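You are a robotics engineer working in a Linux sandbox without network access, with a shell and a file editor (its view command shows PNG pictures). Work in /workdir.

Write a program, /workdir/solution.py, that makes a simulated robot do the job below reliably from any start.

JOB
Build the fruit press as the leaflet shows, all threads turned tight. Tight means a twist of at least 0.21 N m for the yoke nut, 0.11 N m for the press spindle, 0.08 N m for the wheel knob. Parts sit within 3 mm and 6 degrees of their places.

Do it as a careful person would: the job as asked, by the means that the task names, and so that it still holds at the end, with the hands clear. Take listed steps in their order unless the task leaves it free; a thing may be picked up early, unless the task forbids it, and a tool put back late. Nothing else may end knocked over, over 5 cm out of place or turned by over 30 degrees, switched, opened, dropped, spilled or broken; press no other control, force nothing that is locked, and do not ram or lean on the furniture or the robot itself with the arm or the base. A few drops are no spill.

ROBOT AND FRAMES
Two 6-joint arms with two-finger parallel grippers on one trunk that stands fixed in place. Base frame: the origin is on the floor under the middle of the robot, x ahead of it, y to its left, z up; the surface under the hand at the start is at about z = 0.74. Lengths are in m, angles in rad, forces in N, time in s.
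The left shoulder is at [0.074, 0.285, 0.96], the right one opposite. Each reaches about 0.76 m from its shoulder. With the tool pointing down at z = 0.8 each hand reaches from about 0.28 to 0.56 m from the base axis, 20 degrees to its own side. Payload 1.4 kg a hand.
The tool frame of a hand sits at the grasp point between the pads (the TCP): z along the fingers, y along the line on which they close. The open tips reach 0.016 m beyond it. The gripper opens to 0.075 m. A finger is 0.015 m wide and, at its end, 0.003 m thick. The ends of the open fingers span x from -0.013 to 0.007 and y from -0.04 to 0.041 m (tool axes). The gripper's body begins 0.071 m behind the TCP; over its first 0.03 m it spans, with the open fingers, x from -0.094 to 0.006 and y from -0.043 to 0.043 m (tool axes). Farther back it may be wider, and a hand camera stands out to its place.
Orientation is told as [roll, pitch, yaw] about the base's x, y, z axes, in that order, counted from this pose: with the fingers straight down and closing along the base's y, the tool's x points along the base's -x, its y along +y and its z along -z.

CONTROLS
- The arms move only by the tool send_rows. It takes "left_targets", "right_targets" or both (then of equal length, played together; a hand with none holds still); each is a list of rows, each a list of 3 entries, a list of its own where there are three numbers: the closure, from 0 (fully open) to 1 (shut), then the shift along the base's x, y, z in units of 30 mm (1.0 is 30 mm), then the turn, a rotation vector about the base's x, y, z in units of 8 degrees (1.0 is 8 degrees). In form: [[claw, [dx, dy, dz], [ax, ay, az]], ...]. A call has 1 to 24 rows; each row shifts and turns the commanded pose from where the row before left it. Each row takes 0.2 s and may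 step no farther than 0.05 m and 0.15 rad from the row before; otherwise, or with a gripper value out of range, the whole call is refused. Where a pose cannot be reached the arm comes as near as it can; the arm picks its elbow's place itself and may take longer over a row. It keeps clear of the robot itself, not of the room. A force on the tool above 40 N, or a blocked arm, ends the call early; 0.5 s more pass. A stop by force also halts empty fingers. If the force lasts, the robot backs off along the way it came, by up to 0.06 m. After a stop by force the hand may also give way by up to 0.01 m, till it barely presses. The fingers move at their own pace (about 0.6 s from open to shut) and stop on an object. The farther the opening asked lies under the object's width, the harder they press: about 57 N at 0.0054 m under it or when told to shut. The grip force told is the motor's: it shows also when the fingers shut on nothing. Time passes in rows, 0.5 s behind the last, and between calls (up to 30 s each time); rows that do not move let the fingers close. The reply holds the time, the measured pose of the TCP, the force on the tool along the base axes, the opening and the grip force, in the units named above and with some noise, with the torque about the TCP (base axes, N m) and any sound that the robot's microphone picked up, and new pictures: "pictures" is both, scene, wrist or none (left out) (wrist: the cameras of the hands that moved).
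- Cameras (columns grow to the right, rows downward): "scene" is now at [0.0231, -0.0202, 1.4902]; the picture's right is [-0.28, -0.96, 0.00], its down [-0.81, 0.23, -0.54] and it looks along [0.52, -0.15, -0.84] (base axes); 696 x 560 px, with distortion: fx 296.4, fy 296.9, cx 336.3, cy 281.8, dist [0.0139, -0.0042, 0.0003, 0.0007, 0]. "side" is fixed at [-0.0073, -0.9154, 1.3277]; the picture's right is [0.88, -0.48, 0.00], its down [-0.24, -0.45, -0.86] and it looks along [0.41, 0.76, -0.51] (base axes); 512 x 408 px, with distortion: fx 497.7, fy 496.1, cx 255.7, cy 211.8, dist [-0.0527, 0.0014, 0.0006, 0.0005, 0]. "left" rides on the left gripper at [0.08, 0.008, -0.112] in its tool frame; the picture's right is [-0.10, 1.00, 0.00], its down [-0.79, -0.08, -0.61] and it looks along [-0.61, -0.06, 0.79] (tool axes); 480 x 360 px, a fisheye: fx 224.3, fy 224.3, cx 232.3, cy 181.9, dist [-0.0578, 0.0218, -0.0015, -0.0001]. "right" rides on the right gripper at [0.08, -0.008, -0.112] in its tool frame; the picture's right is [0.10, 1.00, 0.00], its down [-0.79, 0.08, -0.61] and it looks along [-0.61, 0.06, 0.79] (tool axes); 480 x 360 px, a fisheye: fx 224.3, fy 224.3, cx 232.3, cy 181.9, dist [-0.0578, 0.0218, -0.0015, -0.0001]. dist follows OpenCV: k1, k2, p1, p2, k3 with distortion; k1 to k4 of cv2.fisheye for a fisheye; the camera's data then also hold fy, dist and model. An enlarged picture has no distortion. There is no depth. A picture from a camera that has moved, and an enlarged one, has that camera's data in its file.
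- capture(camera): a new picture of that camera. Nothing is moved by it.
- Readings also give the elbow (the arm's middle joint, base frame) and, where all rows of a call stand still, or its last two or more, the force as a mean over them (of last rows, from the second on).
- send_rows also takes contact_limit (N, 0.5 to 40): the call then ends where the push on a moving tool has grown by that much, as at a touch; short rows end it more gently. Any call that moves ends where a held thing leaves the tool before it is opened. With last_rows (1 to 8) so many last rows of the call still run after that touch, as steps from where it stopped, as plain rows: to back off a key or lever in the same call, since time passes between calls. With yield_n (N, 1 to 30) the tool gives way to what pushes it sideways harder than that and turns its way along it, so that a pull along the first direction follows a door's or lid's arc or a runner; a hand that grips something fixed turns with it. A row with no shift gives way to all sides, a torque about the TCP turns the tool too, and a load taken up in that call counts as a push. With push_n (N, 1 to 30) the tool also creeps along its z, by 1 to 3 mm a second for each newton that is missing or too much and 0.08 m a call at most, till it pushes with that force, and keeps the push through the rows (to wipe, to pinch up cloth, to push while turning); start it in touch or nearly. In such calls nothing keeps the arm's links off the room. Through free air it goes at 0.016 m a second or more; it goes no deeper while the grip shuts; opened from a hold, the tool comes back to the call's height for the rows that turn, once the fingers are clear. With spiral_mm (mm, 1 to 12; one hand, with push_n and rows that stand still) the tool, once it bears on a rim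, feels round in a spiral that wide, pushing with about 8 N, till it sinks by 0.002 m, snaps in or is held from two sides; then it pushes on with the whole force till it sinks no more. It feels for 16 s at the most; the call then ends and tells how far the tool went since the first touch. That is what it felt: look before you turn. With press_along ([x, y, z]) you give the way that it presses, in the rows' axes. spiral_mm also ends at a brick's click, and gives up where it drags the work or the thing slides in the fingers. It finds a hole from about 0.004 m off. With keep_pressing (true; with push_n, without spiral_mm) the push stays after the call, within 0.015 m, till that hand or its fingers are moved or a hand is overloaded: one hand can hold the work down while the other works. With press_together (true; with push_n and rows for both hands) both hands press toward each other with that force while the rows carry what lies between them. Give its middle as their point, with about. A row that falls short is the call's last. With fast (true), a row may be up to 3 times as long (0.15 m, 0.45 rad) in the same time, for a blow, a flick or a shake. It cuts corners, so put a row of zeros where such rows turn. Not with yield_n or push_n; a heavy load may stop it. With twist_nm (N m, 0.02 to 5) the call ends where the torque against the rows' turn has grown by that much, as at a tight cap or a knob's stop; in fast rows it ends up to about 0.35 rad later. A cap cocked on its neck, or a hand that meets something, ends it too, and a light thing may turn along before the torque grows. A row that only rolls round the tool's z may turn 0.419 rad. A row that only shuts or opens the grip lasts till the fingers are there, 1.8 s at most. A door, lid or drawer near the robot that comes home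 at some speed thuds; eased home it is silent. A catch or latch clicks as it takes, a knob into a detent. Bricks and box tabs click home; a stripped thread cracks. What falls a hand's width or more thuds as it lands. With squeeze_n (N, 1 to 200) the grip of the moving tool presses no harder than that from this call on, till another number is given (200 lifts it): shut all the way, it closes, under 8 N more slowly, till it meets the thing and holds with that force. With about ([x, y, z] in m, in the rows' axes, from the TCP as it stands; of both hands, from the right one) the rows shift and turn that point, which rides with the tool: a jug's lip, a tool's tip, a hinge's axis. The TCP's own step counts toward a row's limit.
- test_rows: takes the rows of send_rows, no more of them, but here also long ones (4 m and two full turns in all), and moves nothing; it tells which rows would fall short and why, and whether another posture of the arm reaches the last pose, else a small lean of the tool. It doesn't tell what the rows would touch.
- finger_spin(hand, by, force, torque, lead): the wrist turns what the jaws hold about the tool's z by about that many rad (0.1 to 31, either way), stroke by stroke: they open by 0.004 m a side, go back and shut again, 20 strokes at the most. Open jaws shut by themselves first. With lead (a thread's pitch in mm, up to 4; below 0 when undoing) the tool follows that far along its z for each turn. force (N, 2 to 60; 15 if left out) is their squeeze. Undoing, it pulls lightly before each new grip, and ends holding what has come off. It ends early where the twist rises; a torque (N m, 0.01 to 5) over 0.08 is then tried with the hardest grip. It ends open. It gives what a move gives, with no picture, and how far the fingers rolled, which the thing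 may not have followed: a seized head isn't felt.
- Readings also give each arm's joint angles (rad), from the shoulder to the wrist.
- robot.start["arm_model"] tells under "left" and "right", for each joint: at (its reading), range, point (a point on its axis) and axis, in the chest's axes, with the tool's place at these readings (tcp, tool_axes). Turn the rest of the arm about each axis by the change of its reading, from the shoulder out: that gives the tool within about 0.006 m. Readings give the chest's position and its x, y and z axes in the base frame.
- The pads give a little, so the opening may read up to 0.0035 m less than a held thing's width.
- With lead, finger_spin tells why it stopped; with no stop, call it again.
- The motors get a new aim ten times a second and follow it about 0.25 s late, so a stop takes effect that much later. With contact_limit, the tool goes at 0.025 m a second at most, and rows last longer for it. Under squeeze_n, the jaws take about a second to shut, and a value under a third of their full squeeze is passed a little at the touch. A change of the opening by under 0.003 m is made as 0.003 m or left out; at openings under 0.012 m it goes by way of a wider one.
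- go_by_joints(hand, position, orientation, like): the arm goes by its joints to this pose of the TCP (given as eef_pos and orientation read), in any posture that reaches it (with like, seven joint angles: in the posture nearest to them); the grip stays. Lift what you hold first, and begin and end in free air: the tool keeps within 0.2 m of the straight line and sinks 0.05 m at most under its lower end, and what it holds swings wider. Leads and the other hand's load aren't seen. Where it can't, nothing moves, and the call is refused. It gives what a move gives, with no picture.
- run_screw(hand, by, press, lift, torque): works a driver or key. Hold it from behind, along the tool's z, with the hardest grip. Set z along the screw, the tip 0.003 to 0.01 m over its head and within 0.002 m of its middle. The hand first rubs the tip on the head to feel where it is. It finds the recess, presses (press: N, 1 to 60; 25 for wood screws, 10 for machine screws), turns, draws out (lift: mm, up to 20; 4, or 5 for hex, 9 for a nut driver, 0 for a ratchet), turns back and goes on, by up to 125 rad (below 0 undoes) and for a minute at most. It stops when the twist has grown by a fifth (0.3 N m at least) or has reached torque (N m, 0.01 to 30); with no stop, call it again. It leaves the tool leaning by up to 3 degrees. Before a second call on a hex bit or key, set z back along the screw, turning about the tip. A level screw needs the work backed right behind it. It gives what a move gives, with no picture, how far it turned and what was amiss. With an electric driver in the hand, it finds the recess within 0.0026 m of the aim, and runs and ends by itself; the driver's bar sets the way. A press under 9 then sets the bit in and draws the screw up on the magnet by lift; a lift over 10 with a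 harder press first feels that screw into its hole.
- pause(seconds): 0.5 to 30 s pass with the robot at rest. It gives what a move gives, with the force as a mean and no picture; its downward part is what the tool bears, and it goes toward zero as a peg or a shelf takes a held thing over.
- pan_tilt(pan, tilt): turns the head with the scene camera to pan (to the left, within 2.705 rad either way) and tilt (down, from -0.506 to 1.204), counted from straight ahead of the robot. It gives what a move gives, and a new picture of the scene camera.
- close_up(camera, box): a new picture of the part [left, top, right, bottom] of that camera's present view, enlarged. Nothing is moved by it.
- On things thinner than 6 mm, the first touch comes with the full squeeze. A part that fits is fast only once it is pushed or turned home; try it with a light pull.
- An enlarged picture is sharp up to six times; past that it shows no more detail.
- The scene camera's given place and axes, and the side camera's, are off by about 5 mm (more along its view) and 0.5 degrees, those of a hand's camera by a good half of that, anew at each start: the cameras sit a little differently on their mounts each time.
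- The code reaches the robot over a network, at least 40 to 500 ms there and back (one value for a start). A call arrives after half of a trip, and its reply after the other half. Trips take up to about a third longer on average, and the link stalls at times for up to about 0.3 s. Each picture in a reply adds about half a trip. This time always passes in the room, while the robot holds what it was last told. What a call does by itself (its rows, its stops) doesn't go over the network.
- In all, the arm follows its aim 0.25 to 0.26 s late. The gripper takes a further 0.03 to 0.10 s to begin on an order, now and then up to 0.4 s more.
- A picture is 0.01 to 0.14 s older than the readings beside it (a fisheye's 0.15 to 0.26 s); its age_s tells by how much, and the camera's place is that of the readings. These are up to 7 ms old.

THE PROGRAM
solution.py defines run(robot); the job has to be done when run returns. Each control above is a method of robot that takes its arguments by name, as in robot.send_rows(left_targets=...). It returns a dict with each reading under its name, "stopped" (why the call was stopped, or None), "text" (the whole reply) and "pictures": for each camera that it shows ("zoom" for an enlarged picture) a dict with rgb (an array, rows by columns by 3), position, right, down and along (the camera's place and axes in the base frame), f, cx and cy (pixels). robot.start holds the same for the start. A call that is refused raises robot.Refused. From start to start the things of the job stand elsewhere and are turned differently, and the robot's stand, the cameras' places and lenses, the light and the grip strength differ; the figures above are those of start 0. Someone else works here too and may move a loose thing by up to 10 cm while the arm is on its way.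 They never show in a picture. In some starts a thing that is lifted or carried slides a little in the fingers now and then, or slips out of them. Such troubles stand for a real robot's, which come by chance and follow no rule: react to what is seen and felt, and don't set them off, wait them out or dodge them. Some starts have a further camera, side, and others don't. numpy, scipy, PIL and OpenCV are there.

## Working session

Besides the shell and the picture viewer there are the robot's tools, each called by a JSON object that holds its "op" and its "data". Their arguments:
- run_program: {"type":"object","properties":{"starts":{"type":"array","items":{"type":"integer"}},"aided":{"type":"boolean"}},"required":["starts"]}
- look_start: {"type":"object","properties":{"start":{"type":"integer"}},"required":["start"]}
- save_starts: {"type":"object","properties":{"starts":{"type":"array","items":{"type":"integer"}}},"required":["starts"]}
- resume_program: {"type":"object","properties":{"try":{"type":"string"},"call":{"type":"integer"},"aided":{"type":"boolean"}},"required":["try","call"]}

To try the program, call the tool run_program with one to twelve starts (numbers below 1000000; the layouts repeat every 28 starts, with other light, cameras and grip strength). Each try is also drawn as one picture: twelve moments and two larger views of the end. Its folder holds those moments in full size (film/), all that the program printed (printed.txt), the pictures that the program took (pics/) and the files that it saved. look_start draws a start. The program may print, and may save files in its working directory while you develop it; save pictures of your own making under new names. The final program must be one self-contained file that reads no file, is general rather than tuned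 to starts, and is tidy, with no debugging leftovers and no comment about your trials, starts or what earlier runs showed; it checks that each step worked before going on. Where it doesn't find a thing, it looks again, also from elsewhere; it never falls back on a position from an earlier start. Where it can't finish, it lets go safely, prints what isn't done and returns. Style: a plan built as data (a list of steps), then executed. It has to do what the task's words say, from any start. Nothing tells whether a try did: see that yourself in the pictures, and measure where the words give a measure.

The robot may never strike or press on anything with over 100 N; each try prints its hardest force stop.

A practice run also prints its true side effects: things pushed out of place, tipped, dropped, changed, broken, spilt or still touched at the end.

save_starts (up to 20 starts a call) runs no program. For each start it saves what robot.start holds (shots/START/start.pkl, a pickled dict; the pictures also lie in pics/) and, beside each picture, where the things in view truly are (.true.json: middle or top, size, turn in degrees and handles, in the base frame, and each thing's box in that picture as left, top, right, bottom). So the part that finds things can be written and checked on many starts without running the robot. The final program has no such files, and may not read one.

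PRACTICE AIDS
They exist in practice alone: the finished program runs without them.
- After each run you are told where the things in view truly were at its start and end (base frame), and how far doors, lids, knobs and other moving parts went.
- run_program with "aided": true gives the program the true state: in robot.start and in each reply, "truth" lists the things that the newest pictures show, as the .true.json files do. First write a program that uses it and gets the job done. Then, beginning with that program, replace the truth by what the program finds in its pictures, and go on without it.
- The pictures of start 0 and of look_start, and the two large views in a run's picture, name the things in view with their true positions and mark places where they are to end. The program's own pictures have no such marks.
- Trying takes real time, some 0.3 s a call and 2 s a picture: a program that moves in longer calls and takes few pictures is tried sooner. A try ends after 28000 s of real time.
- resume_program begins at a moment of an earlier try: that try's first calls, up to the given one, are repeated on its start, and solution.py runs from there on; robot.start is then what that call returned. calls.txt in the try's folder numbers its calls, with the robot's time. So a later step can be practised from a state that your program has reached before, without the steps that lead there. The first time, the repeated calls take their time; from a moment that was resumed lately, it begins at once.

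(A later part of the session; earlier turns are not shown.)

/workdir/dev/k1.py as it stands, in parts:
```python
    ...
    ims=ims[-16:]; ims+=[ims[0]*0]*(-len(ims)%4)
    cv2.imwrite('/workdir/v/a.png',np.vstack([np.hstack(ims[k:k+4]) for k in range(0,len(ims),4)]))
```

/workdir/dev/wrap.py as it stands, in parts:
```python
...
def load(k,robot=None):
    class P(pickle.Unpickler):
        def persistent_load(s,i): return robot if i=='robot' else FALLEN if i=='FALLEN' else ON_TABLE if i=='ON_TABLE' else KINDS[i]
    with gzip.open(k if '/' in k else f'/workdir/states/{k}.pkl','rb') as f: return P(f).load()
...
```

{"op": "run_program", "data": {"starts": [106,113,119,124]}}

```text
start 106: the program ran to its end; ended at 1437 s after 690 calls; force stops 0; side effects: none; picture: runs/043_start106/film.png
truly, at the start (base frame, m): press base middle [0.47, -0.081, 0.826], turned -109.0 degrees; sieve base middle [0.454, 0.146, 0.749], turned -100.0 degrees; beech stave middle [0.272, -0.237, 0.786], turned -11.0 degrees; beech stave middle [0.262, -0.291, 0.786], turned -11.0 degrees; beech stave middle [0.251, -0.345, 0.786], turned -11.0 degrees; beech stave middle [0.241, -0.399, 0.786], turned -11.0 degrees; beech stave middle [0.231, -0.453, 0.786], turned -11.0 degrees; beech stave middle [0.327, -0.247, 0.786], turned -11.0 degrees; beech stave middle [0.317, -0.301, 0.786], turned -11.0 degrees; beech stave middle [0.306, -0.355, 0.786], turned -11.0 degrees; beech stave middle [0.296, -0.409, 0.786], turned -11.0 degrees; beech stave middle [0.286, -0.463, 0.786], turned -11.0 degrees; top hoop middle [0.674, 0.191, 0.747], turned -65.0 degrees; press block middle [0.497, -0.308, 0.782], turned 179.0 degrees; thrust cap middle [0.301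, -0.146, 0.748], turned 85.0 degrees; press yoke middle [0.386, -0.356, 0.752], turned -102.0 degrees
truly, at the end (base frame, m): press base middle [0.379, -0.084, 0.826], turned -106.0 degrees; sieve base middle [0.39, -0.087, 0.771], turned 74.0 degrees; beech stave middle [0.403, -0.039, 0.803], turned -106.0 degrees; beech stave middle [0.351, -0.119, 0.803], turned 38.0 degrees; beech stave middle [0.43, -0.056, 0.803], turned 38.0 degrees; beech stave middle [0.431, -0.115, 0.803], turned 146.0 degrees; beech stave middle [0.348, -0.06, 0.803], turned 146.0 degrees; beech stave middle [0.373, -0.041, 0.803], turned -70.0 degrees; beech stave middle [0.34, -0.09, 0.803], turned 2.0 degrees; beech stave middle [0.407, -0.135, 0.803], turned -70.0 degrees; beech stave middle [0.376, -0.136, 0.803], turned 74.0 degrees; beech stave middle [0.44, -0.086, 0.803], turned -178.0 degrees; top hoop middle [0.39, -0.087, 0.836], turned -70.0 degrees; press block middle [0.389, -0.088, 0.807], turned -148.0 degrees; thrust cap middle [0.39, -0.088, 0.844], turned 43.0 degrees; press yoke middle [0.391, -0.088, 0.894], turned -106.0 degrees
Done: stand the base where the hands reach over it.
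Trying again: the left arm stopped in row 5 (left hand): the held thing left the tool; the commanded pose is now the measured one.
Done: lay the sieve in the dish.
Done: stand the ten staves in the pockets.
Done: set the hoop over the staves.
Done: lower the block into the basket.
Done: set the cap on the block.
Done: lay the yoke on the posts.
Done: screw the two nuts tight.
Done: screw the spindle down tight.
Trying again: the left arm stopped in row 4 (left hand): the held thing left the tool; the commanded pose is now the measured one.
Trying again: the left arm stopped in row 4 (left hand): the held thing left the tool; the commanded pose is now the measured one.
Done: set the wheel on the spindle.
Done: screw the knob tight.
The press is built.

start 113: the program ran to its end; ended at 1791 s after 720 calls; force stops 0; side effects: none; picture: runs/043_start113/film.png
truly, at the start (base frame, m): press base middle [0.449, -0.215, 0.826], turned -100.0 degrees; sieve base middle [0.427, 0.054, 0.749], turned -83.0 degrees; beech stave middle [0.217, -0.398, 0.786], turned -20.0 degrees; beech stave middle [0.198, -0.449, 0.786], turned -20.0 degrees; beech stave middle [0.178, -0.501, 0.786], turned -20.0 degrees; beech stave middle [0.159, -0.552, 0.786], turned -20.0 degrees; beech stave middle [0.14, -0.604, 0.786], turned -20.0 degrees; beech stave middle [0.269, -0.417, 0.786], turned -20.0 degrees; beech stave middle [0.25, -0.469, 0.786], turned -20.0 degrees; beech stave middle [0.231, -0.52, 0.786], turned -20.0 degrees; beech stave middle [0.212, -0.572, 0.786], turned -20.0 degrees; beech stave middle [0.193, -0.623, 0.786], turned -20.0 degrees; top hoop middle [0.675, 0.004, 0.747], turned -78.0 degrees; press block middle [0.503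, -0.428, 0.782], turned 110.0 degrees; thrust cap middle [0.21, -0.288, 0.748], turned -113.0 degrees; press yoke middle [0.316, -0.471, 0.752], turned -93.0 degrees
truly, at the end (base frame, m): press base middle [0.431, -0.211, 0.826], turned -99.0 degrees; sieve base middle [0.443, -0.211, 0.771], turned -27.0 degrees; beech stave middle [0.492, -0.204, 0.803], turned 9.0 degrees; beech stave middle [0.435, -0.261, 0.803], turned 81.0 degrees; beech stave middle [0.488, -0.234, 0.803], turned 153.0 degrees; beech stave middle [0.398, -0.189, 0.803], turned 153.0 degrees; beech stave middle [0.408, -0.247, 0.803], turned 45.0 degrees; beech stave middle [0.393, -0.219, 0.803], turned -170.0 degrees; beech stave middle [0.45, -0.162, 0.803], turned 81.0 degrees; beech stave middle [0.466, -0.256, 0.803], turned 117.0 degrees; beech stave middle [0.478, -0.176, 0.803], turned 45.0 degrees; beech stave middle [0.42, -0.167, 0.803], turned 117.0 degrees; top hoop middle [0.443, -0.211, 0.836], turned -99.0 degrees; press block middle [0.443, -0.211, 0.807], turned -4.0 degrees; thrust cap middle [0.442, -0.21, 0.844], turned 13.0 degrees; press yoke middle [0.442, -0.212, 0.894], turned 81.0 degrees
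Done: stand the base where the hands reach over it.
Done: lay the sieve in the dish.
Done: stand the ten staves in the pockets.
Done: set the hoop over the staves.
Done: lower the block into the basket.
Trying again: the thrust cap is not where it was.
Done: set the cap on the block.
Trying again: the yoke is not where it was.
Done: lay the yoke on the posts.
Done: screw the two nuts tight.
Done: screw the spindle down tight.
Done: set the wheel on the spindle.
Done: screw the knob tight.
The press is built.

start 119: the program ran to its end; ended at 1985 s after 822 calls; force stops 0; side effects: none; picture: runs/043_start119/film.png
truly, at the start (base frame, m): press base middle [0.524, -0.081, 0.826], turned -98.0 degrees; sieve base middle [0.509, 0.2, 0.749], turned -124.0 degrees; beech stave middle [0.331, -0.247, 0.786], turned -19.0 degrees; beech stave middle [0.313, -0.299, 0.786], turned -19.0 degrees; beech stave middle [0.295, -0.351, 0.786], turned -19.0 degrees; beech stave middle [0.277, -0.403, 0.786], turned -19.0 degrees; beech stave middle [0.258, -0.454, 0.786], turned -19.0 degrees; beech stave middle [0.384, -0.265, 0.786], turned -19.0 degrees; beech stave middle [0.366, -0.317, 0.786], turned -19.0 degrees; beech stave middle [0.348, -0.369, 0.786], turned -19.0 degrees; beech stave middle [0.329, -0.421, 0.786], turned -19.0 degrees; beech stave middle [0.311, -0.473, 0.786], turned -19.0 degrees; top hoop middle [0.715, 0.176, 0.747], turned -75.0 degrees; press block middle [0.595, -0.315, 0.782], turned -37.0 degrees; thrust cap middle [0.385, 0.098, 0.748], turned -94.0 degrees; press yoke middle [0.423, -0.322, 0.752], turned -109.0 degrees
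truly, at the end (base frame, m): press base middle [0.389, -0.085, 0.826], turned -101.0 degrees; sieve base middle [0.402, -0.088, 0.771], turned 151.0 degrees; beech stave middle [0.412, -0.039, 0.803], turned -100.0 degrees; beech stave middle [0.446, -0.112, 0.803], turned -29.0 degrees; beech stave middle [0.438, -0.054, 0.803], turned -137.0 degrees; beech stave middle [0.353, -0.095, 0.803], turned -173.0 degrees; beech stave middle [0.452, -0.082, 0.803], turned 7.0 degrees; beech stave middle [0.381, -0.043, 0.803], turned -64.0 degrees; beech stave middle [0.424, -0.133, 0.803], turned -65.0 degrees; beech stave middle [0.393, -0.138, 0.803], turned -100.0 degrees; beech stave middle [0.366, -0.123, 0.803], turned -136.0 degrees; beech stave middle [0.358, -0.065, 0.803], turned 152.0 degrees; top hoop middle [0.401, -0.088, 0.836], turned -101.0 degrees; press block middle [0.404, -0.089, 0.807], turned -147.0 degrees; thrust cap middle [0.404, -0.088, 0.844], turned -99.0 degrees; press yoke middle [0.401, -0.088, 0.894], turned 79.0 degrees
Trying again: the second nut is not where it was.
Done: stand the base where the hands reach over it.
Done: lay the sieve in the dish.
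Done: stand the ten staves in the pockets.
Done: set the hoop over the staves.
Done: lower the block into the basket.
Done: set the cap on the block.
Done: lay the yoke on the posts.
Trying again: the second nut does not go in.
Done: screw the two nuts tight.
Done: screw the spindle down tight.
Done: set the wheel on the spindle.
Done: screw the knob tight.
The press is built.

start 124: the program ran to its end; ended at 1481 s after 701 calls; force stops 0; side effects: none; picture: runs/043_start124/film.png
truly, at the start (base frame, m): press base middle [0.466, 0.152, 0.826], turned -51.0 degrees; sieve base middle [0.261, 0.312, 0.749], turned -73.0 degrees; beech stave middle [0.446, -0.133, 0.786], turned 36.0 degrees; beech stave middle [0.478, -0.178, 0.786], turned 36.0 degrees; beech stave middle [0.51, -0.223, 0.786], turned 36.0 degrees; beech stave middle [0.542, -0.267, 0.786], turned 36.0 degrees; beech stave middle [0.574, -0.312, 0.786], turned 36.0 degrees; beech stave middle [0.492, -0.101, 0.786], turned 36.0 degrees; beech stave middle [0.524, -0.145, 0.786], turned 36.0 degrees; beech stave middle [0.556, -0.19, 0.786], turned 36.0 degrees; beech stave middle [0.588, -0.235, 0.786], turned 36.0 degrees; beech stave middle [0.62, -0.28, 0.786], turned 36.0 degrees; top hoop middle [0.417, 0.341, 0.747], turned -64.0 degrees; press block middle [0.658, 0.036, 0.782], turned -59.0 degrees; thrust cap middle [0.4, -0.025, 0.748], turned -52.0 degrees; press yoke middle [0.576, -0.141, 0.752], turned -53.0 degrees
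truly, at the end (base frame, m): press base middle [0.358, 0.059, 0.826], turned -46.0 degrees; sieve base middle [0.367, 0.065, 0.771], turned -82.0 degrees; beech stave middle [0.391, 0.11, 0.803], turned 62.0 degrees; beech stave middle [0.322, 0.043, 0.803], turned -154.0 degrees; beech stave middle [0.402, 0.029, 0.803], turned 134.0 degrees; beech stave middle [0.416, 0.057, 0.803], turned 170.0 degrees; beech stave middle [0.36, 0.115, 0.803], turned 98.0 degrees; beech stave middle [0.344, 0.021, 0.803], turned 62.0 degrees; beech stave middle [0.332, 0.101, 0.803], turned 135.0 degrees; beech stave middle [0.318, 0.074, 0.803], turned 170.0 degrees; beech stave middle [0.375, 0.016, 0.803], turned 98.0 degrees; beech stave middle [0.412, 0.087, 0.803], turned -153.0 degrees; top hoop middle [0.367, 0.065, 0.836], turned -154.0 degrees; press block middle [0.367, 0.066, 0.807], turned -32.0 degrees; thrust cap middle [0.367, 0.066, 0.844], turned -10.0 degrees; press yoke middle [0.585, -0.008, 0.752], turned -45.0 degrees
Done: stand the base where the hands reach over it.
Done: lay the sieve in the dish.
Done: stand the ten staves in the pockets.
Done: set the hoop over the staves.
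Done: lower the block into the basket.
Done: set the cap on the block.
Trying again: the right arm does not reach that far.
Trying again: the yoke does not go all the way down.
Trying again: the yoke does not go all the way down.
Trying again: the yoke does not go all the way down.
Trying again: the yoke does not go all the way down.
Trying again: the yoke does not go all the way down.
Trying again: the yoke does not go all the way down.
Stopped: the yoke does not go all the way down.
Not done: lay the yoke on the posts; screw the two nuts tight; screw the spindle down tight; set the wheel on the spindle; screw the knob tight
```

View /workdir/runs/043_start124/film.png

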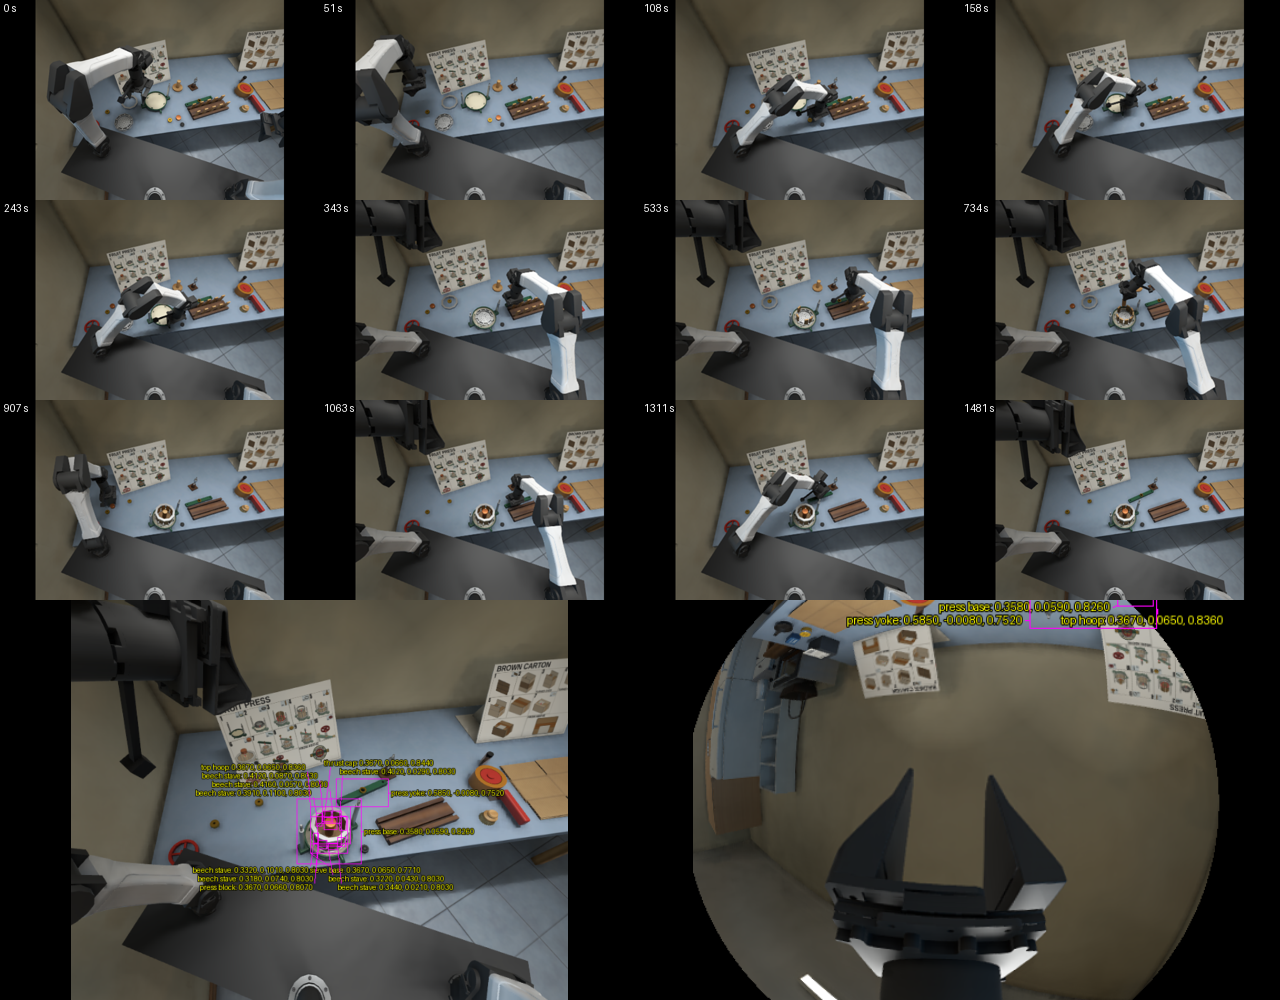

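```bash
cd /workdir; ls runs/043_start124/ runs/043_start124/pics | head -20; ls runs/043_start124/pics | wc -l; ls runs/043_start124/pics/*.png | xargs -n1 basename | tail -130 | tr '\n' ' '; cat runs/043_start124/pics/$(ls runs/043_start124/pics | grep json | tail -1); ls -d runs/*start12 runs/*start40 runs/*start68 runs/*start96 2>/dev/null
```

```text
runs/043_start124/:
calls.txt
film
film.png
pics
printed.txt
solution.py

runs/043_start124/pics:
000_left.json
000_left.png
000_right.json
000_right.png
000_scene.json
000_scene.png
000_side.json
000_side.png
002_zoom.json
002_zoom.png
006_zoom.json
348
186_zoom.png 193_zoom.png 198_right.png 200_right.png 202_right.png 206_right.png 207_zoom.png 213_zoom.png 216_zoom.png 222_zoom.png 226_left.png 227_zoom.png 233_zoom.png 236_zoom.png 242_zoom.png 246_right.png 247_zoom.png 255_zoom.png 258_zoom.png 264_zoom.png 268_right.png 269_zoom.png 276_zoom.png 278_zoom.png 285_zoom.png 288_right.png 289_zoom.png 298_zoom.png 301_zoom.png 308_zoom.png 311_right.png 312_zoom.png 318_zoom.png 322_zoom.png 328_zoom.png 331_right.png 332_zoom.png 339_zoom.png 342_zoom.png 348_zoom.png 350_right.png 351_zoom.png 359_zoom.png 363_zoom.png 371_zoom.png 375_right.png 376_zoom.png 383_zoom.png 387_zoom.png 393_zoom.png 396_right.png 397_zoom.png 404_zoom.png 408_zoom.png 414_zoom.png 418_left.png 419_zoom.png 426_zoom.png 428_zoom.png 431_zoom.png 435_zoom.png 438_left.png 439_zoom.png 446_zoom.png 450_zoom.png 453_zoom.png 456_zoom.png 460_zoom.png 464_left.png 465_zoom.png 473_zoom.png 475_zoom.png 481_zoom.png 484_right.png 485_zoom.png 492_zoom.png 497_zoom.png 503_zoom.png 505_right.png 506_zoom.png 514_zoom.png 519_zoom.png 524_zoom.png 529_zoom.png 536_zoom.png 543_zoom.png 545_right.png 546_zoom.png 553_zoom.png 559_zoom.png 562_left.png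 563_zoom.png 570_zoom.png 575_zoom.png 580_zoom.png 585_zoom.png 592_zoom.png 600_zoom.png 603_left.png 604_zoom.png 610_zoom.png 615_zoom.png 620_zoom.png 625_zoom.png 632_zoom.png 640_zoom.png 642_left.png 643_zoom.png 649_zoom.png 654_zoom.png 659_zoom.png 664_zoom.png 672_zoom.png 678_zoom.png 680_left.png 681_zoom.png 688_zoom.png 693_zoom.png 698_zoom.png 703_zoom.png 711_zoom.png 718_zoom.png 720_left.png 721_zoom.png 729_zoom.png 734_zoom.png 739_zoom.png 744_zoom.png 752_zoom.png 759_zoom.png {"position": [0.4933, 0.0956, 0.83], "right": [0.7402, 0.6723, -0.0068], "down": [0.1596, -0.166, 0.9731], "along": [0.6532, -0.7214, -0.2302], "f": 385.1, "cx": 319.5, "cy": 377.4, "age_s": 0.208}runs/011_start12
runs/030_start12
runs/031_start12
runs/033_start12
runs/036_start40
```

```bash
cd /workdir; cat > dev/pp.py <<'E'
import cv2,numpy as np,sys,glob
d=sys.argv[1]; ns=list(map(int,sys.argv[2:])); c=2 if len(ns)<=4 else 3 if len(ns)<=9 else 4; w=1280//c
ims=[]
for n in ns:
    im=cv2.imread(glob.glob(f'/workdir/runs/{d}/pics/{n:03d}_*.png')[0]); im=(255*(im/255.)**.7).astype('uint8')
    k=w/max(im.shape[:2]); im=cv2.resize(im,None,fx=k,fy=k,interpolation=cv2.INTER_AREA); o=np.zeros((w,w,3),'uint8'); o[:im.shape[0],:im.shape[1]]=im[:w,:w]
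    ims.append(cv2.putText(o,str(n),(5,20),0,.7,(0,255,255),2))
ims+=[ims[0]*0]*(-len(ims)%c)
cv2.imwrite('/workdir/v/a.png',np.vstack([np.hstack(ims[k:k+c]) for k in range(0,len(ims),c)]))
E
python3 dev/pp.py 043_start124 484 485 492 497 503 505 506 514 519 524 529 536 543 545 546 553; sed -n 440,560p runs/043_start124/calls.txt | awk '{printf "%s:%s:%s ", $1,$2,substr($4,1,4)}'
```

```text
440:964.3:clos 441:966.5:send 442:969.4:send 443:971.7:send 444:977.4:send 445:977.8:clos 446:980.9:send 447:982.2:send 448:983.3:send 449:985.0:send 450:987.0:send 451:987.4:clos 452:993.8:send 453:994.2:capt 454:995.0:clos 455:998.0:send 456:999.9:send 457:1001.1:send 458:1002.8:send 459:1008.5:send 460:1010.6:send 461:1011.0:clos 462:1014.4:send 463:1015.6:send 464:1017.1:send 465:1019.4:send 466:1019.8:clos 467:1023.0:send 468:1024.4:send 469:1025.9:send 470:1028.1:send 471:1028.5:clos 472:1031.8:send 473:1033.1:send 474:1034.6:send 475:1037.0:send 476:1037.4:clos 477:1040.7:send 478:1042.0:send 479:1043.5:send 480:1045.8:send 481:1052.0:send 482:1054.5:send 483:1054.9:clos 484:1058.5:send 485:1059.8:send 486:1061.0:send 487:1063.1:send 488:1065.5:send 489:1065.9:clos 490:1073.5:send 491:1074.0:capt 492:1074.9:clos 493:1078.8:send 494:1082.4:send 495:1084.3:send 496:1085.6:send 497:1087.7:send 498:1090.5:send 499:1090.9:clos 500:1094.9:send 501:1096.3:send 502:1097.4:send 503:1099.1:send 504:1101.2:send 505:1101.6:clos 506:1107.3:send 507:1112.9:send 508:1113.3:capt 509:1114.1:clos 510:1117.7:send 511:1120.2:send 512:1121.7:send 513:1123.9:send 514:1127.3:send 515:1127.7:clos 516:1131.3:send 517:1132.6:send 518:1134.1:send 519:1136.2:send 520:1136.6:clos 521:1140.4:send 522:1141.7:send 523:1143.2:send 524:1145.3:send 525:1145.8:clos 526:1149.6:send 527:1150.9:send 528:1152.5:send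 529:1154.7:send 530:1155.1:clos 531:1158.5:send 532:1159.8:send 533:1161.2:send 534:1163.3:send 535:1164.9:send 536:1168.4:send 537:1168.8:clos 538:1172.7:send 539:1174.0:send 540:1175.6:send 541:1176.7:send 542:1178.1:send 543:1180.8:send 544:1181.2:clos 545:1183.6:send 546:1185.7:send 547:1186.1:capt 548:1186.9:clos 549:1189.8:send 550:1191.7:send 551:1193.5:send 552:1195.5:send 553:1199.1:send 554:1199.6:clos 555:1203.3:send 556:1204.7:send 557:1206.2:send 558:1208.3:send 559:1208.7:clos 560:1212.6:send 
```

View /workdir/v/a.png

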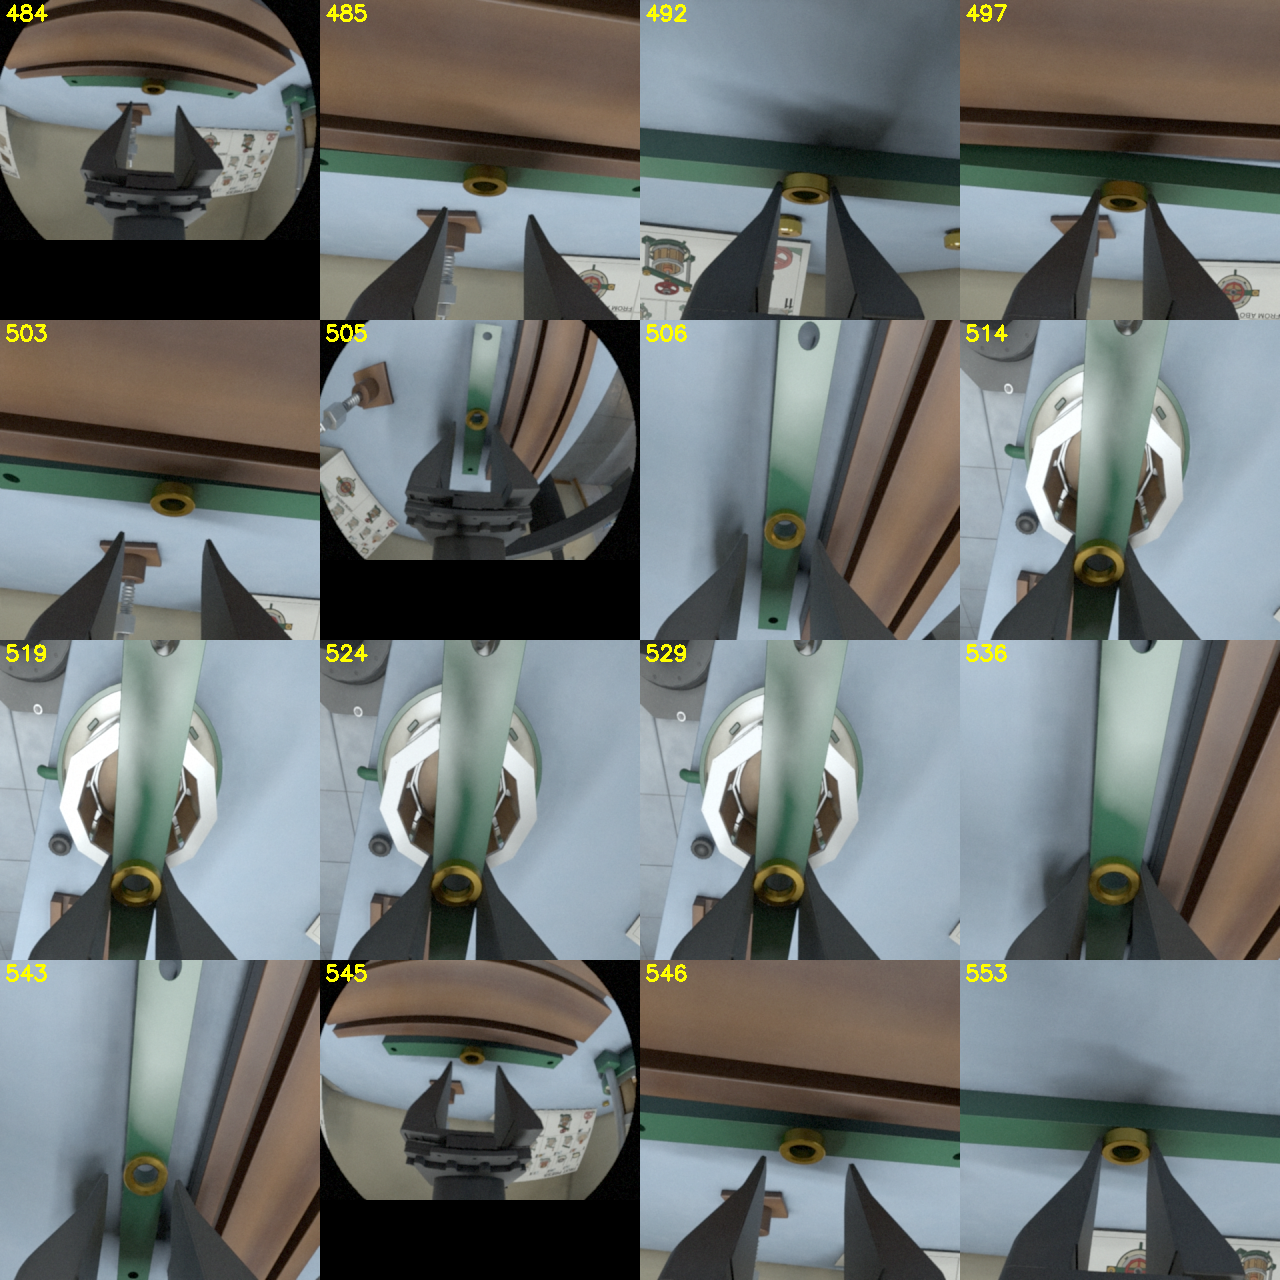

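```bash
cd /workdir; python3 dev/pp.py 043_start124 563 570 575 580 585 592 604 610 615 620 625 649 654 688 693 729; python3 - <<'E'
import json,glob
for n in (514,519,524,529,570,575,580,585,610,615,620,625,649,654,659,664,688,693,698,703,729,734,739,744):
    p=json.load(open(glob.glob(f'/workdir/runs/043_start124/pics/{n:03d}_*.json')[0])); print(n,p['position'],p['along'],p['right'],p['f'],p['cx'],p['cy'])
E
```

```text
514 [0.3084, 0.1187, 1.043] [0.4338, -0.4074, -0.8037] [0.6719, 0.7405, -0.0127] 395.1 209.0 373.8
519 [0.3061, 0.1164, 1.0415] [0.4476, -0.3911, -0.8041] [0.67, 0.7422, 0.0119] 394.7 204.5 374.3
524 [0.3069, 0.1159, 1.0421] [0.4447, -0.3863, -0.8081] [0.6699, 0.7423, 0.0138] 394.7 205.0 374.1
529 [0.3088, 0.1158, 1.0432] [0.4343, -0.3808, -0.8164] [0.6728, 0.7397, 0.0128] 395.3 208.4 373.9
570 [0.2733, 0.1774, 0.9969] [0.5654, -0.6621, -0.4919] [0.7529, 0.6579, -0.02] 388.5 307.4 376.6
575 [0.2711, 0.1765, 0.9822] [0.5881, -0.6733, -0.4482] [0.7514, 0.6598, -0.005] 390.6 297.9 376.1
580 [0.265, 0.1805, 0.9622] [0.6287, -0.7096, -0.3183] [0.7472, 0.6646, -0.0061] 389.5 303.2 376.4
585 [0.2611, 0.183, 0.9409] [0.6561, -0.7331, -0.1795] [0.7447, 0.6674, -0.0041] 388.5 307.4 376.6
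610 [0.271, 0.1733, 0.9959] [0.5667, -0.6569, -0.4972] [0.7509, 0.6602, -0.0163] 390.6 298.2 376.1
615 [0.2713, 0.176, 0.9815] [0.5824, -0.6765, -0.4508] [0.75, 0.6611, -0.023] 392.0 291.9 375.6
620 [0.2654, 0.1809, 0.9613] [0.6226, -0.7148, -0.3186] [0.7504, 0.6608, -0.0165] 390.6 299.2 376.2
625 [0.2618, 0.183, 0.9392] [0.6516, -0.7383, -0.1744] [0.7473, 0.6641, -0.0198] 389.3 303.9 376.4
649 [0.2643, 0.1818, 0.9725] [0.6239, -0.7032, -0.341] [0.7464, 0.6654, -0.0065] 387.2 311.9 377.0
654 [0.2639, 0.1821, 0.9589] [0.6299, -0.7193, -0.2929] [0.7484, 0.6629, -0.0186] 390.4 299.7 376.2
659 [0.2638, 0.1821, 0.9584] [0.6315, -0.7187, -0.2911] [0.7493, 0.6621, -0.009] 388.3 307.7 376.7
664 [0.2638, 0.182, 0.9585] [0.6318, -0.7179, -0.2919] [0.7488, 0.6627, -0.0092] 388.5 307.1 376.8
688 [0.2589, 0.1811, 0.9732] [0.6128, -0.7124, -0.3422] [0.756, 0.6545, -0.0085] 389.9 302.1 376.3
693 [0.2633, 0.1816, 0.9587] [0.6244, -0.7234, -0.2947] [0.7511, 0.6597, -0.0281] 392.4 289.8 375.3
698 [0.2631, 0.1806, 0.9596] [0.6257, -0.7196, -0.3012] [0.7503, 0.6608, -0.0201] 391.0 296.8 375.9
703 [0.263, 0.1809, 0.9591] [0.6266, -0.7196, -0.2992] [0.7513, 0.6599, -0.0134] 390.6 297.9 376.1
729 [0.2613, 0.1788, 0.9734] [0.615, -0.7115, -0.34] [0.7538, 0.657, -0.0115] 389.1 304.8 376.5
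734 [0.2644, 0.1796, 0.9592] [0.6278, -0.7222, -0.2903] [0.7463, 0.6644, -0.039] 392.5 288.8 375.3
739 [0.264, 0.1791, 0.9588] [0.6299, -0.7204, -0.2901] [0.7467, 0.6646, -0.0293] 391.6 294.2 375.8
744 [0.2647, 0.1791, 0.9593] [0.6289, -0.7197, -0.2941] [0.7484, 0.6629, -0.0217] 390.4 298.5 376.0
```

View /workdir/v/a.png

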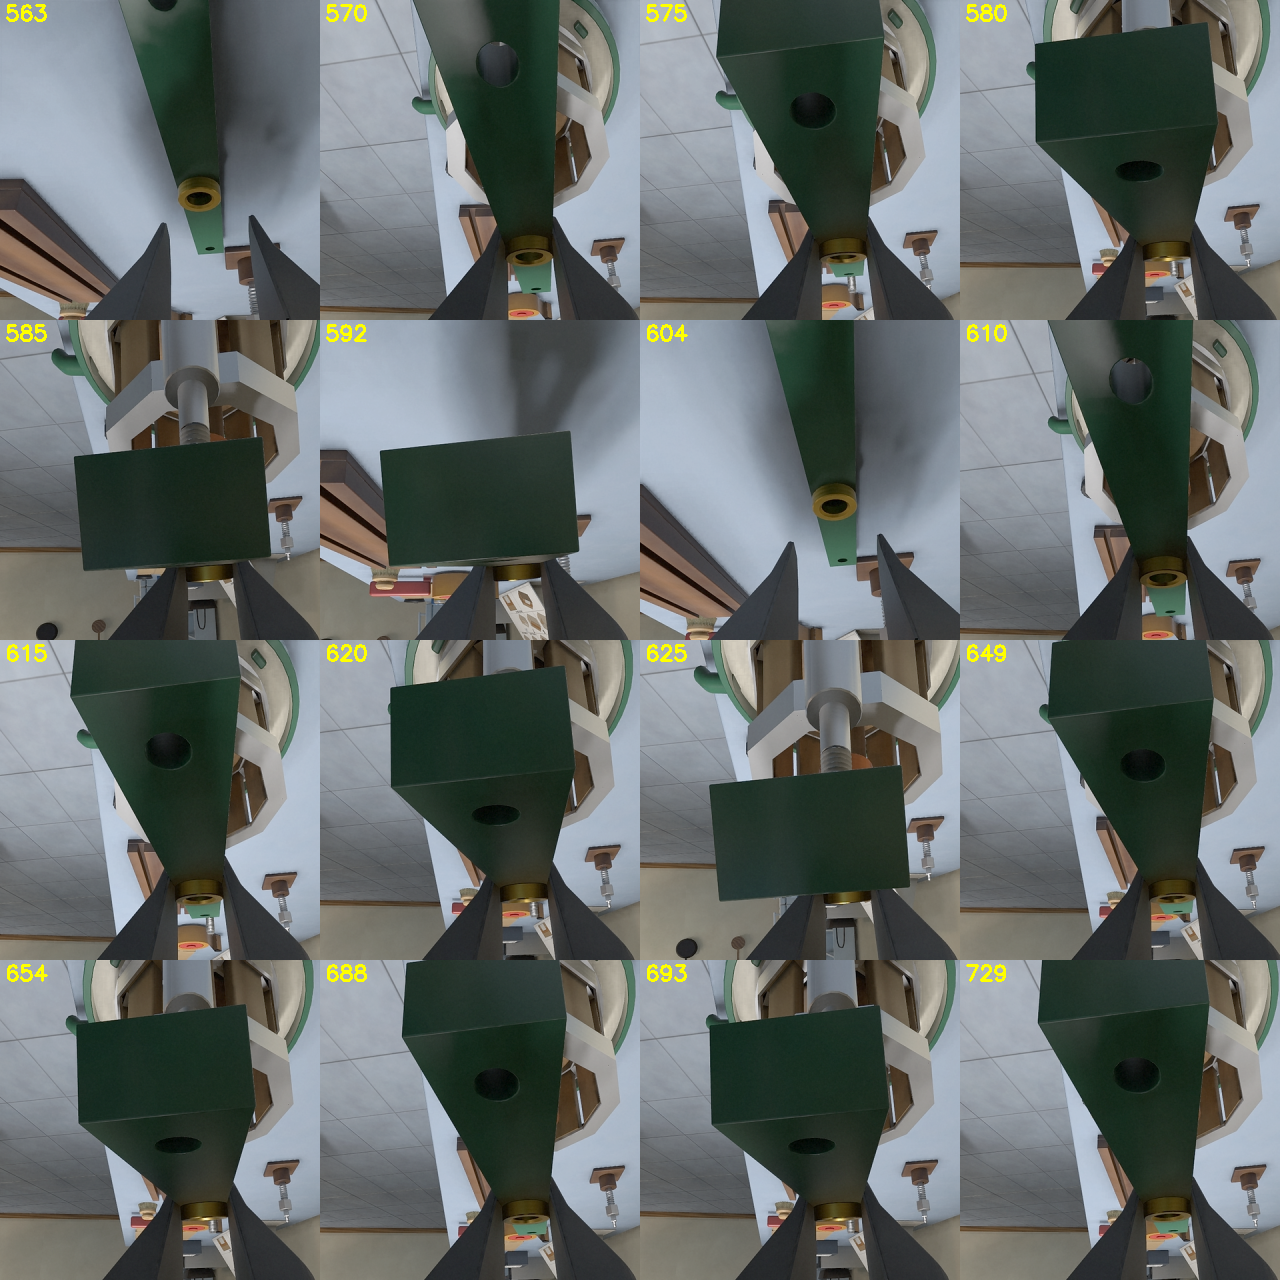

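```bash
cd /workdir; sed -n 1,290p src/d_vision.py
```

```text
# ---------------------------------------------------------------- pictures

class View:
    """A picture with its camera."""

    def __init__(self, picture):
        self.rgb = picture['rgb']
        self.size = np.array(self.rgb.shape[1::-1])
        self.focal = np.array([picture['f'], picture.get('fy', picture['f'])])
        self.centre = np.array([picture['cx'], picture['cy']])
        self.model, self.dist = picture.get('model'), picture.get('dist')
        u, _, v = np.linalg.svd(np.c_[picture['right'], picture['down'], picture['along']])
        self.pose = pose(picture['position'], u @ v)
        smooth = cv2.GaussianBlur(self.rgb.astype(np.float32), (0, 0), 0.7)
        self.gx = cv2.Sobel(smooth, cv2.CV_32F, 1, 0, scale=1 / 8)
        self.gy = cv2.Sobel(smooth, cv2.CV_32F, 0, 1, scale=1 / 8)
        self.faint = max(1.5, 1.7 * np.median(np.sqrt((self.gx ** 2 + self.gy ** 2).sum(2))[::3, ::3]))
        self.screens, self._edge_maps = [], {}      # screens: the parts of the hand in it

    def palette(self):
        return Palette(self)

    def _pixels(self, local):
        k = self.dist
        if self.model == 'fisheye':
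            r = norm(local[..., :2], axis=-1, keepdims=True) + 1e-12
            angle = np.arctan2(r, local[..., 2:])
            plane = local[..., :2] / r * angle * np.polyval([*k[::-1], 1], angle ** 2)
        else:
            plane = local[..., :2] / np.maximum(local[..., 2:], 1e-3)
            if self.model == 'radial':
                a, b = plane[..., :1], plane[..., 1:]
                r2 = np.minimum(a * a + b * b, 3)
                plane = plane * (1 + k[0] * r2 + k[1] * r2 * r2) + np.concatenate(
                    [2 * k[2] * a * b + k[3] * (r2 + 2 * a * a), k[2] * (r2 + 2 * b * b) + 2 * k[3] * a * b], -1)
        return plane * self.focal + self.centre

    def project(self, points):
        return self._pixels((np.asarray(points, float) - self.pose[:3, 3]) @ self.pose[:3, :3])

    def slopes(self, points):
        """The points' pixels, and how these move with the points (n by 2 by 3)."""
        pixels = self.project(points)
        return pixels, np.stack([(self.project(points + step) - pixels) / 1e-5 for step in np.eye(3) * 1e-5], -1)

    def inside(self, pixels, border=3):
        within = ((pixels >= border) & (pixels <= self.size - 1 - border)).all(-1)
        if self.model == 'fisheye':
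            within &= norm((pixels - self.centre) / self.focal, axis=-1) < 1.02
        return within

    def colours(self, pixels):
        where = np.clip(np.round(pixels).astype(int), 0, self.size - 1)
        return self.rgb[where[..., 1], where[..., 0]].astype(float)

    def _strength(self, across2, along2):
        power = np.maximum(across2 - 2 * along2, 0)
        return power / (power + 4 * self.faint ** 2) * (power > self.faint ** 2)

    def edges_across(self, pixels, normals, reach, keep=4):
        """The strongest edges on a line through each pixel: their offsets along the normal, and strengths."""
        steps = np.arange(-reach - 1, reach + 1.01, 0.5, dtype=np.float32)
        grid = (pixels[:, None] + steps[:, None] * normals[:, None]).astype(np.float32)
        gx, gy = (cv2.remap(g, grid, None, cv2.INTER_CUBIC) for g in (self.gx, self.gy))
        nx, ny = normals[:, :1, None].astype(np.float32), normals[:, 1:, None].astype(np.float32)
        across, along = ((gx * nx + gy * ny) ** 2).sum(2), ((gy * nx - gx * ny) ** 2).sum(2)
        before, here, after = across[:, :-2], across[:, 1:-1], across[:, 2:]
        strength = self._strength(here, along[:, 1:-1]) * ((here >= before) & (here > after))
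        where = steps[1:-1] + 0.25 * (after - before) / np.maximum(2 * here - before - after, 1e-6)
        best = np.argsort(-strength * (1 - 0.3 * (steps[1:-1] / reach) ** 2), 1)[:, :keep]
        return np.take_along_axis(where, best, 1).clip(-99, 99), np.take_along_axis(strength, best, 1)

    def edge_maps(self, width=3):
        """For eight directions, how much each pixel's neighbourhood stands out by an edge across that direction."""
        if width not in self._edge_maps:
            xx, xy, yy = (self.gx ** 2).sum(2), (self.gx * self.gy).sum(2), (self.gy ** 2).sum(2)
            maps = []
            for angle in np.arange(8) * np.pi / 8:
                c, s = np.float32(np.cos(angle)), np.float32(np.sin(angle))
                across = c * c * xx + 2 * c * s * xy + s * s * yy
                edges = self._strength(across, 1.5 * (xx + yy - across)).astype(np.float32)
                near = cv2.GaussianBlur(cv2.dilate(edges, np.ones((width, width))), (0, 0), width / 3)
                maps.append(near - 0.5 * cv2.blur(near, (7 * width, 7 * width)))
            self._edge_maps[width] = np.pad(np.array(maps), ((0, 0), (1, 1), (1, 1)))
        return self._edge_maps[width]


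# ---------------------------------------------------------------- fitting models to a picture

@dataclass(eq=False)
class Freedom:
    """How far something may lie from where it is thought to be: columns of spread are twists in the pivot frame."""
    pivot: np.ndarray
    spread: np.ndarray

    def motion(self, amounts):
        return self.pivot @ offset(self.spread @ amounts) @ inv(self.pivot)

    def rates(self, points):
        """How the points move with each column (n by 3 by columns)."""
        shifts, turns = self.pivot[:3, :3] @ self.spread[:3], self.pivot[:3, :3] @ self.spread[3:]
        return shifts + np.cross(turns.T, (points - self.pivot[:3, 3])[:, None]).transpose(0, 2, 1)


def freedom(pivot, shift_mm, turn_deg):
    spread = np.diag(np.r_[np.broadcast_to(shift_mm, 3) * MM, np.broadcast_to(turn_deg, 3) * DEG])
    return Freedom(pivot, spread[:, spread.any(0)])


@dataclass(eq=False)
class Item:
    """A shape in a fit. It moves with its freedoms; one that rides on the hand keeps its place in the picture."""
    shape: Shape
    pose: np.ndarray
    freedoms: tuple = ()
    rides: bool = False
    seen: int = 0            # edge points in view
    match: float = 0.0       # share of them that lie on an edge of the picture
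    weakest: float = 0.0     # the same for the direction of edges that fits worst

    @property
    def fits(self):
        return self.seen >= 12 and self.match >= self.shape.evidence[0] and self.weakest >= self.shape.evidence[1]


def hidden(points, eye, items):
    """Which points the items hide from the eye."""
    behind = np.zeros(len(points), bool)
    for item in items:
        back = inv(item.pose)
        behind[~behind] = item.shape.hides(apply(back, points[~behind]), apply(back, eye))
    return behind


class Fit:
    """Moves a camera and some items, within their freedoms, till the items' edges lie on those of a picture."""
    SPACING = 3.0            # px between edge points
    NOISE = 1.2              # px; allows for errors that neighbouring points share

    def __init__(self, view, items, camera=None, screens=(), after=None):
        """after: a fit of other items to the same picture, whose result is taken as given."""
        self.view, self.items, self.camera, self.screens = view, items, camera, list(screens)
        self.columns, count = (dict(after.columns), len(after.amounts)) if after else ({}, 0)
        for free in ([camera] if camera else []) + [f for item in items for f in item.freedoms]:
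            if free not in self.columns:
                self.columns[free] = slice(count, count + free.spread.shape[1])
                count += free.spread.shape[1]
        self.amounts, self.covariance, self.score = np.zeros(count), np.eye(count), 0.0
        if after:
            known = len(after.amounts)
            self.amounts[:known], self.covariance[:known, :known] = after.amounts, after.covariance
        self.expected, self.sureness = self.amounts.copy(), inv(self.covariance)

    def start_from(self, other):
        for free in self.columns.keys() & other.columns.keys():
            self.amounts[self.columns[free]] = other.amounts[other.columns[free]]
        return self

    def moved(self, free):
        return free.motion(self.amounts[self.columns[free]]) if free else np.eye(4)

    def pose_of(self, item):
        """The item's fitted pose; for one that rides, as it would be with the camera unmoved."""
        T = item.pose
        for free in item.freedoms[::-1]:
            T = self.moved(free) @ T
        return T

    def _apparent(self, item):
        return self.pose_of(item) if item.rides else inv(self.moved(self.camera)) @ self.pose_of(item)

    def _sample(self):
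        """Picks the edge points that are in view."""
        eye, poses = self.view.pose[:3, 3], [self._apparent(item) for item in self.items + self.screens]
        local, owner = [], []
        for index, (item, T) in enumerate(zip(self.items, poses)):
            edges = item.shape.edges_from(apply(inv(T), eye))
            scale = self.view.focal[0] / norm(apply(T, item.shape.centre) - eye)
            edges = edges[::max(1, int(round(self.SPACING / (scale * EDGE_STEP))))]
            points = apply(T, edges[:, :3])
            rays = (points - eye) / norm(points - eye, axis=1, keepdims=True)
            good = self.view.inside(self.view.project(points)) & (rays @ self.view.pose[:3, 2] > 0.2)
            good &= np.abs((rays * (edges[:, 3:] @ T[:3, :3].T)).sum(1)) < 0.96
            local.append(edges[good])
            owner.append(np.full(good.sum(), index))
        self.local, self.owner = np.vstack(local), np.concatenate(owner)
        visible = ~hidden(self._points()[0], eye, [Item(item.shape, T) for item, T in zip(self.items + self.screens, poses)])
        self.local, self.owner = self.local[visible], self.owner[visible]
        return len(self.owner) >= 8

    def count(self):
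        """How many edge points are in view."""
        self._sample()
        return len(self.owner)

    def _points(self):
        poses = np.array([self._apparent(item) for item in self.items])[self.owner]
        return (np.einsum('nij,nj->ni', poses[:, :3, :3], self.local[:, :3]) + poses[:, :3, 3],
                np.einsum('nij,nj->ni', poses[:, :3, :3], self.local[:, 3:]))

    def _linearise(self):
        """The points' pixels, the edges' normals there, and how the pixels move with the amounts."""
        points, directions = self._points()
        pixels, slopes = self.view.slopes(points)
        along = np.einsum('nij,nj->ni', slopes, directions)
        normals = np.c_[-along[:, 1], along[:, 0]] / (norm(along, axis=1, keepdims=True) + 1e-12)
        rates = np.zeros((len(points), 3, len(self.amounts)))
        camera = self.moved(self.camera)
        for index, item in enumerate(self.items):
            mine = np.flatnonzero(self.owner == index)
            for free in item.freedoms if len(mine) else ():
                rates[mine, :, self.columns[free]] = (free.rates(points[mine]) if item.rides else
                                                      camera[:3, :3].T @ free.rates(apply(camera, points[mine])))
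        if self.camera:
            fixed = ~np.array([item.rides for item in self.items])[self.owner]
            rates[fixed, :, self.columns[self.camera]] = -self.camera.rates(points[fixed])
        return pixels, normals, slopes @ rates

    def refine(self, reaches=(5, 2.5), resample=True):
        """Pulls the edges onto those of the picture, from as many pixels away as the first reach."""
        for reach in reaches:
            if resample and not self._sample():
                self.score = 0.0
                for item in self.items:
                    item.seen, item.match, item.weakest = 0, 0.0, 0.0
                return self
            pixels, normals, rates = self._linearise()
            where, strength = self.view.edges_across(pixels, normals, reach)
            J, start = np.einsum('ni,nik->nk', normals, rates), self.amounts.copy()
            for width in np.geomspace(reach / 1.7, 0.7, 7):
                misses = where - (J @ (self.amounts - start))[:, None]
                pull = strength * np.exp(-0.5 * (misses / width) ** 2)
                weight = pull.sum(1) / (pull.sum(1) + 0.15) / max(self.NOISE, width) ** 2
                miss = (pull * misses).sum(1) / (pull.sum(1) + 1e-9)
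                information = J.T @ (J * weight[:, None]) + self.sureness
                self.amounts = self.amounts + np.linalg.solve(
                    information, J.T @ (weight * miss) - self.sureness @ (self.amounts - self.expected))
        self.covariance = inv(information)
        misses = where - (J @ (self.amounts - start))[:, None]
        self.hits = (np.minimum(2 * strength, 1) * np.exp(-0.5 * (misses / 0.9) ** 2)).max(1)
        surprise = self.amounts - self.expected
        self.score = self.hits.sum() - 0.25 * len(self.hits) - 0.5 * surprise @ self.sureness @ surprise
        facing = (normals @ [np.cos(np.arange(12) * np.pi / 12), np.sin(np.arange(12) * np.pi / 12)]) ** 4
        for index, item in enumerate(self.items):
            mine = self.owner == index
            item.seen, item.match = mine.sum(), self.hits[mine].sum() / max(mine.sum(), 1)
            item.weakest = ((self.hits[mine] @ facing[mine] + 4 * item.match) / (facing[mine].sum(0) + 4)).min()
        return self

    def search(self, tries=4, budget=12000):
        """Tries a grid over the freedoms that move the picture most, then refines the best places."""
        if not self._sample():
            return self.refine()
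        pixels, normals, rates = (a[::max(1, len(self.owner) // 350)] for a in self._linearise())
        spread = np.linalg.cholesky(inv(self.sureness))
        _, sizes, ways = np.linalg.svd(rates.reshape(-1, len(spread)) @ spread / np.sqrt(len(pixels)), False)
        step = 2.0
        while np.prod(2 * np.floor(2.7 * sizes / step) + 1) > budget:
            step *= 1.1
        counts = np.floor(2.7 * sizes / step).astype(int)
        used = np.flatnonzero(counts)
        if not len(used):
            return self.refine()
        grid = np.array(list(itertools.product(*(range(-n, n + 1) for n in counts[used]))), float)
        strides = spread @ ways[used].T * step / sizes[used]
        sigmas = norm(grid * step / sizes[used], axis=1)
        grid, sigmas = grid[sigmas < 3.3], sigmas[sigmas < 3.3]
        shifts = (rates @ strides).astype(np.float32) @ grid.T.astype(np.float32)
        columns, rows = (np.clip(shifts[:, k] + (pixels[:, k, None] + 1.5).astype(np.float32), 0,
                                 self.view.size[k] + 1).astype(np.int32) for k in (0, 1))
        direction = np.round(np.arctan2(normals[:, 1], normals[:, 0]) / (np.pi / 8)).astype(int) % 8
        maps = self.view.edge_maps(2 * int(max(1, step / 2.5)) + 1)
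        scores = maps[direction[:, None], rows, columns].mean(0) - 0.002 * sigmas ** 2
        start, results, top = self.amounts, [], scores.max()
        for _ in range(tries):
            best = scores.argmax()
            if results and scores[best] < 0.7 * top:
                break
            self.amounts = start + strides @ grid[best]
            self.refine((max(4, 1.5 * step), max(3, 0.8 * step), 2.5), resample=False)
            results.append((self.score, self.amounts))
            scores[norm(grid - grid[best], axis=1) < 2.5] = -9
        self.amounts = max(results, key=lambda result: result[0])[1]
        return self.refine((3, 2))

    @property
    def match(self):
        return sum(item.match * item.seen for item in self.items) / max(1, sum(item.seen for item in self.items))
```

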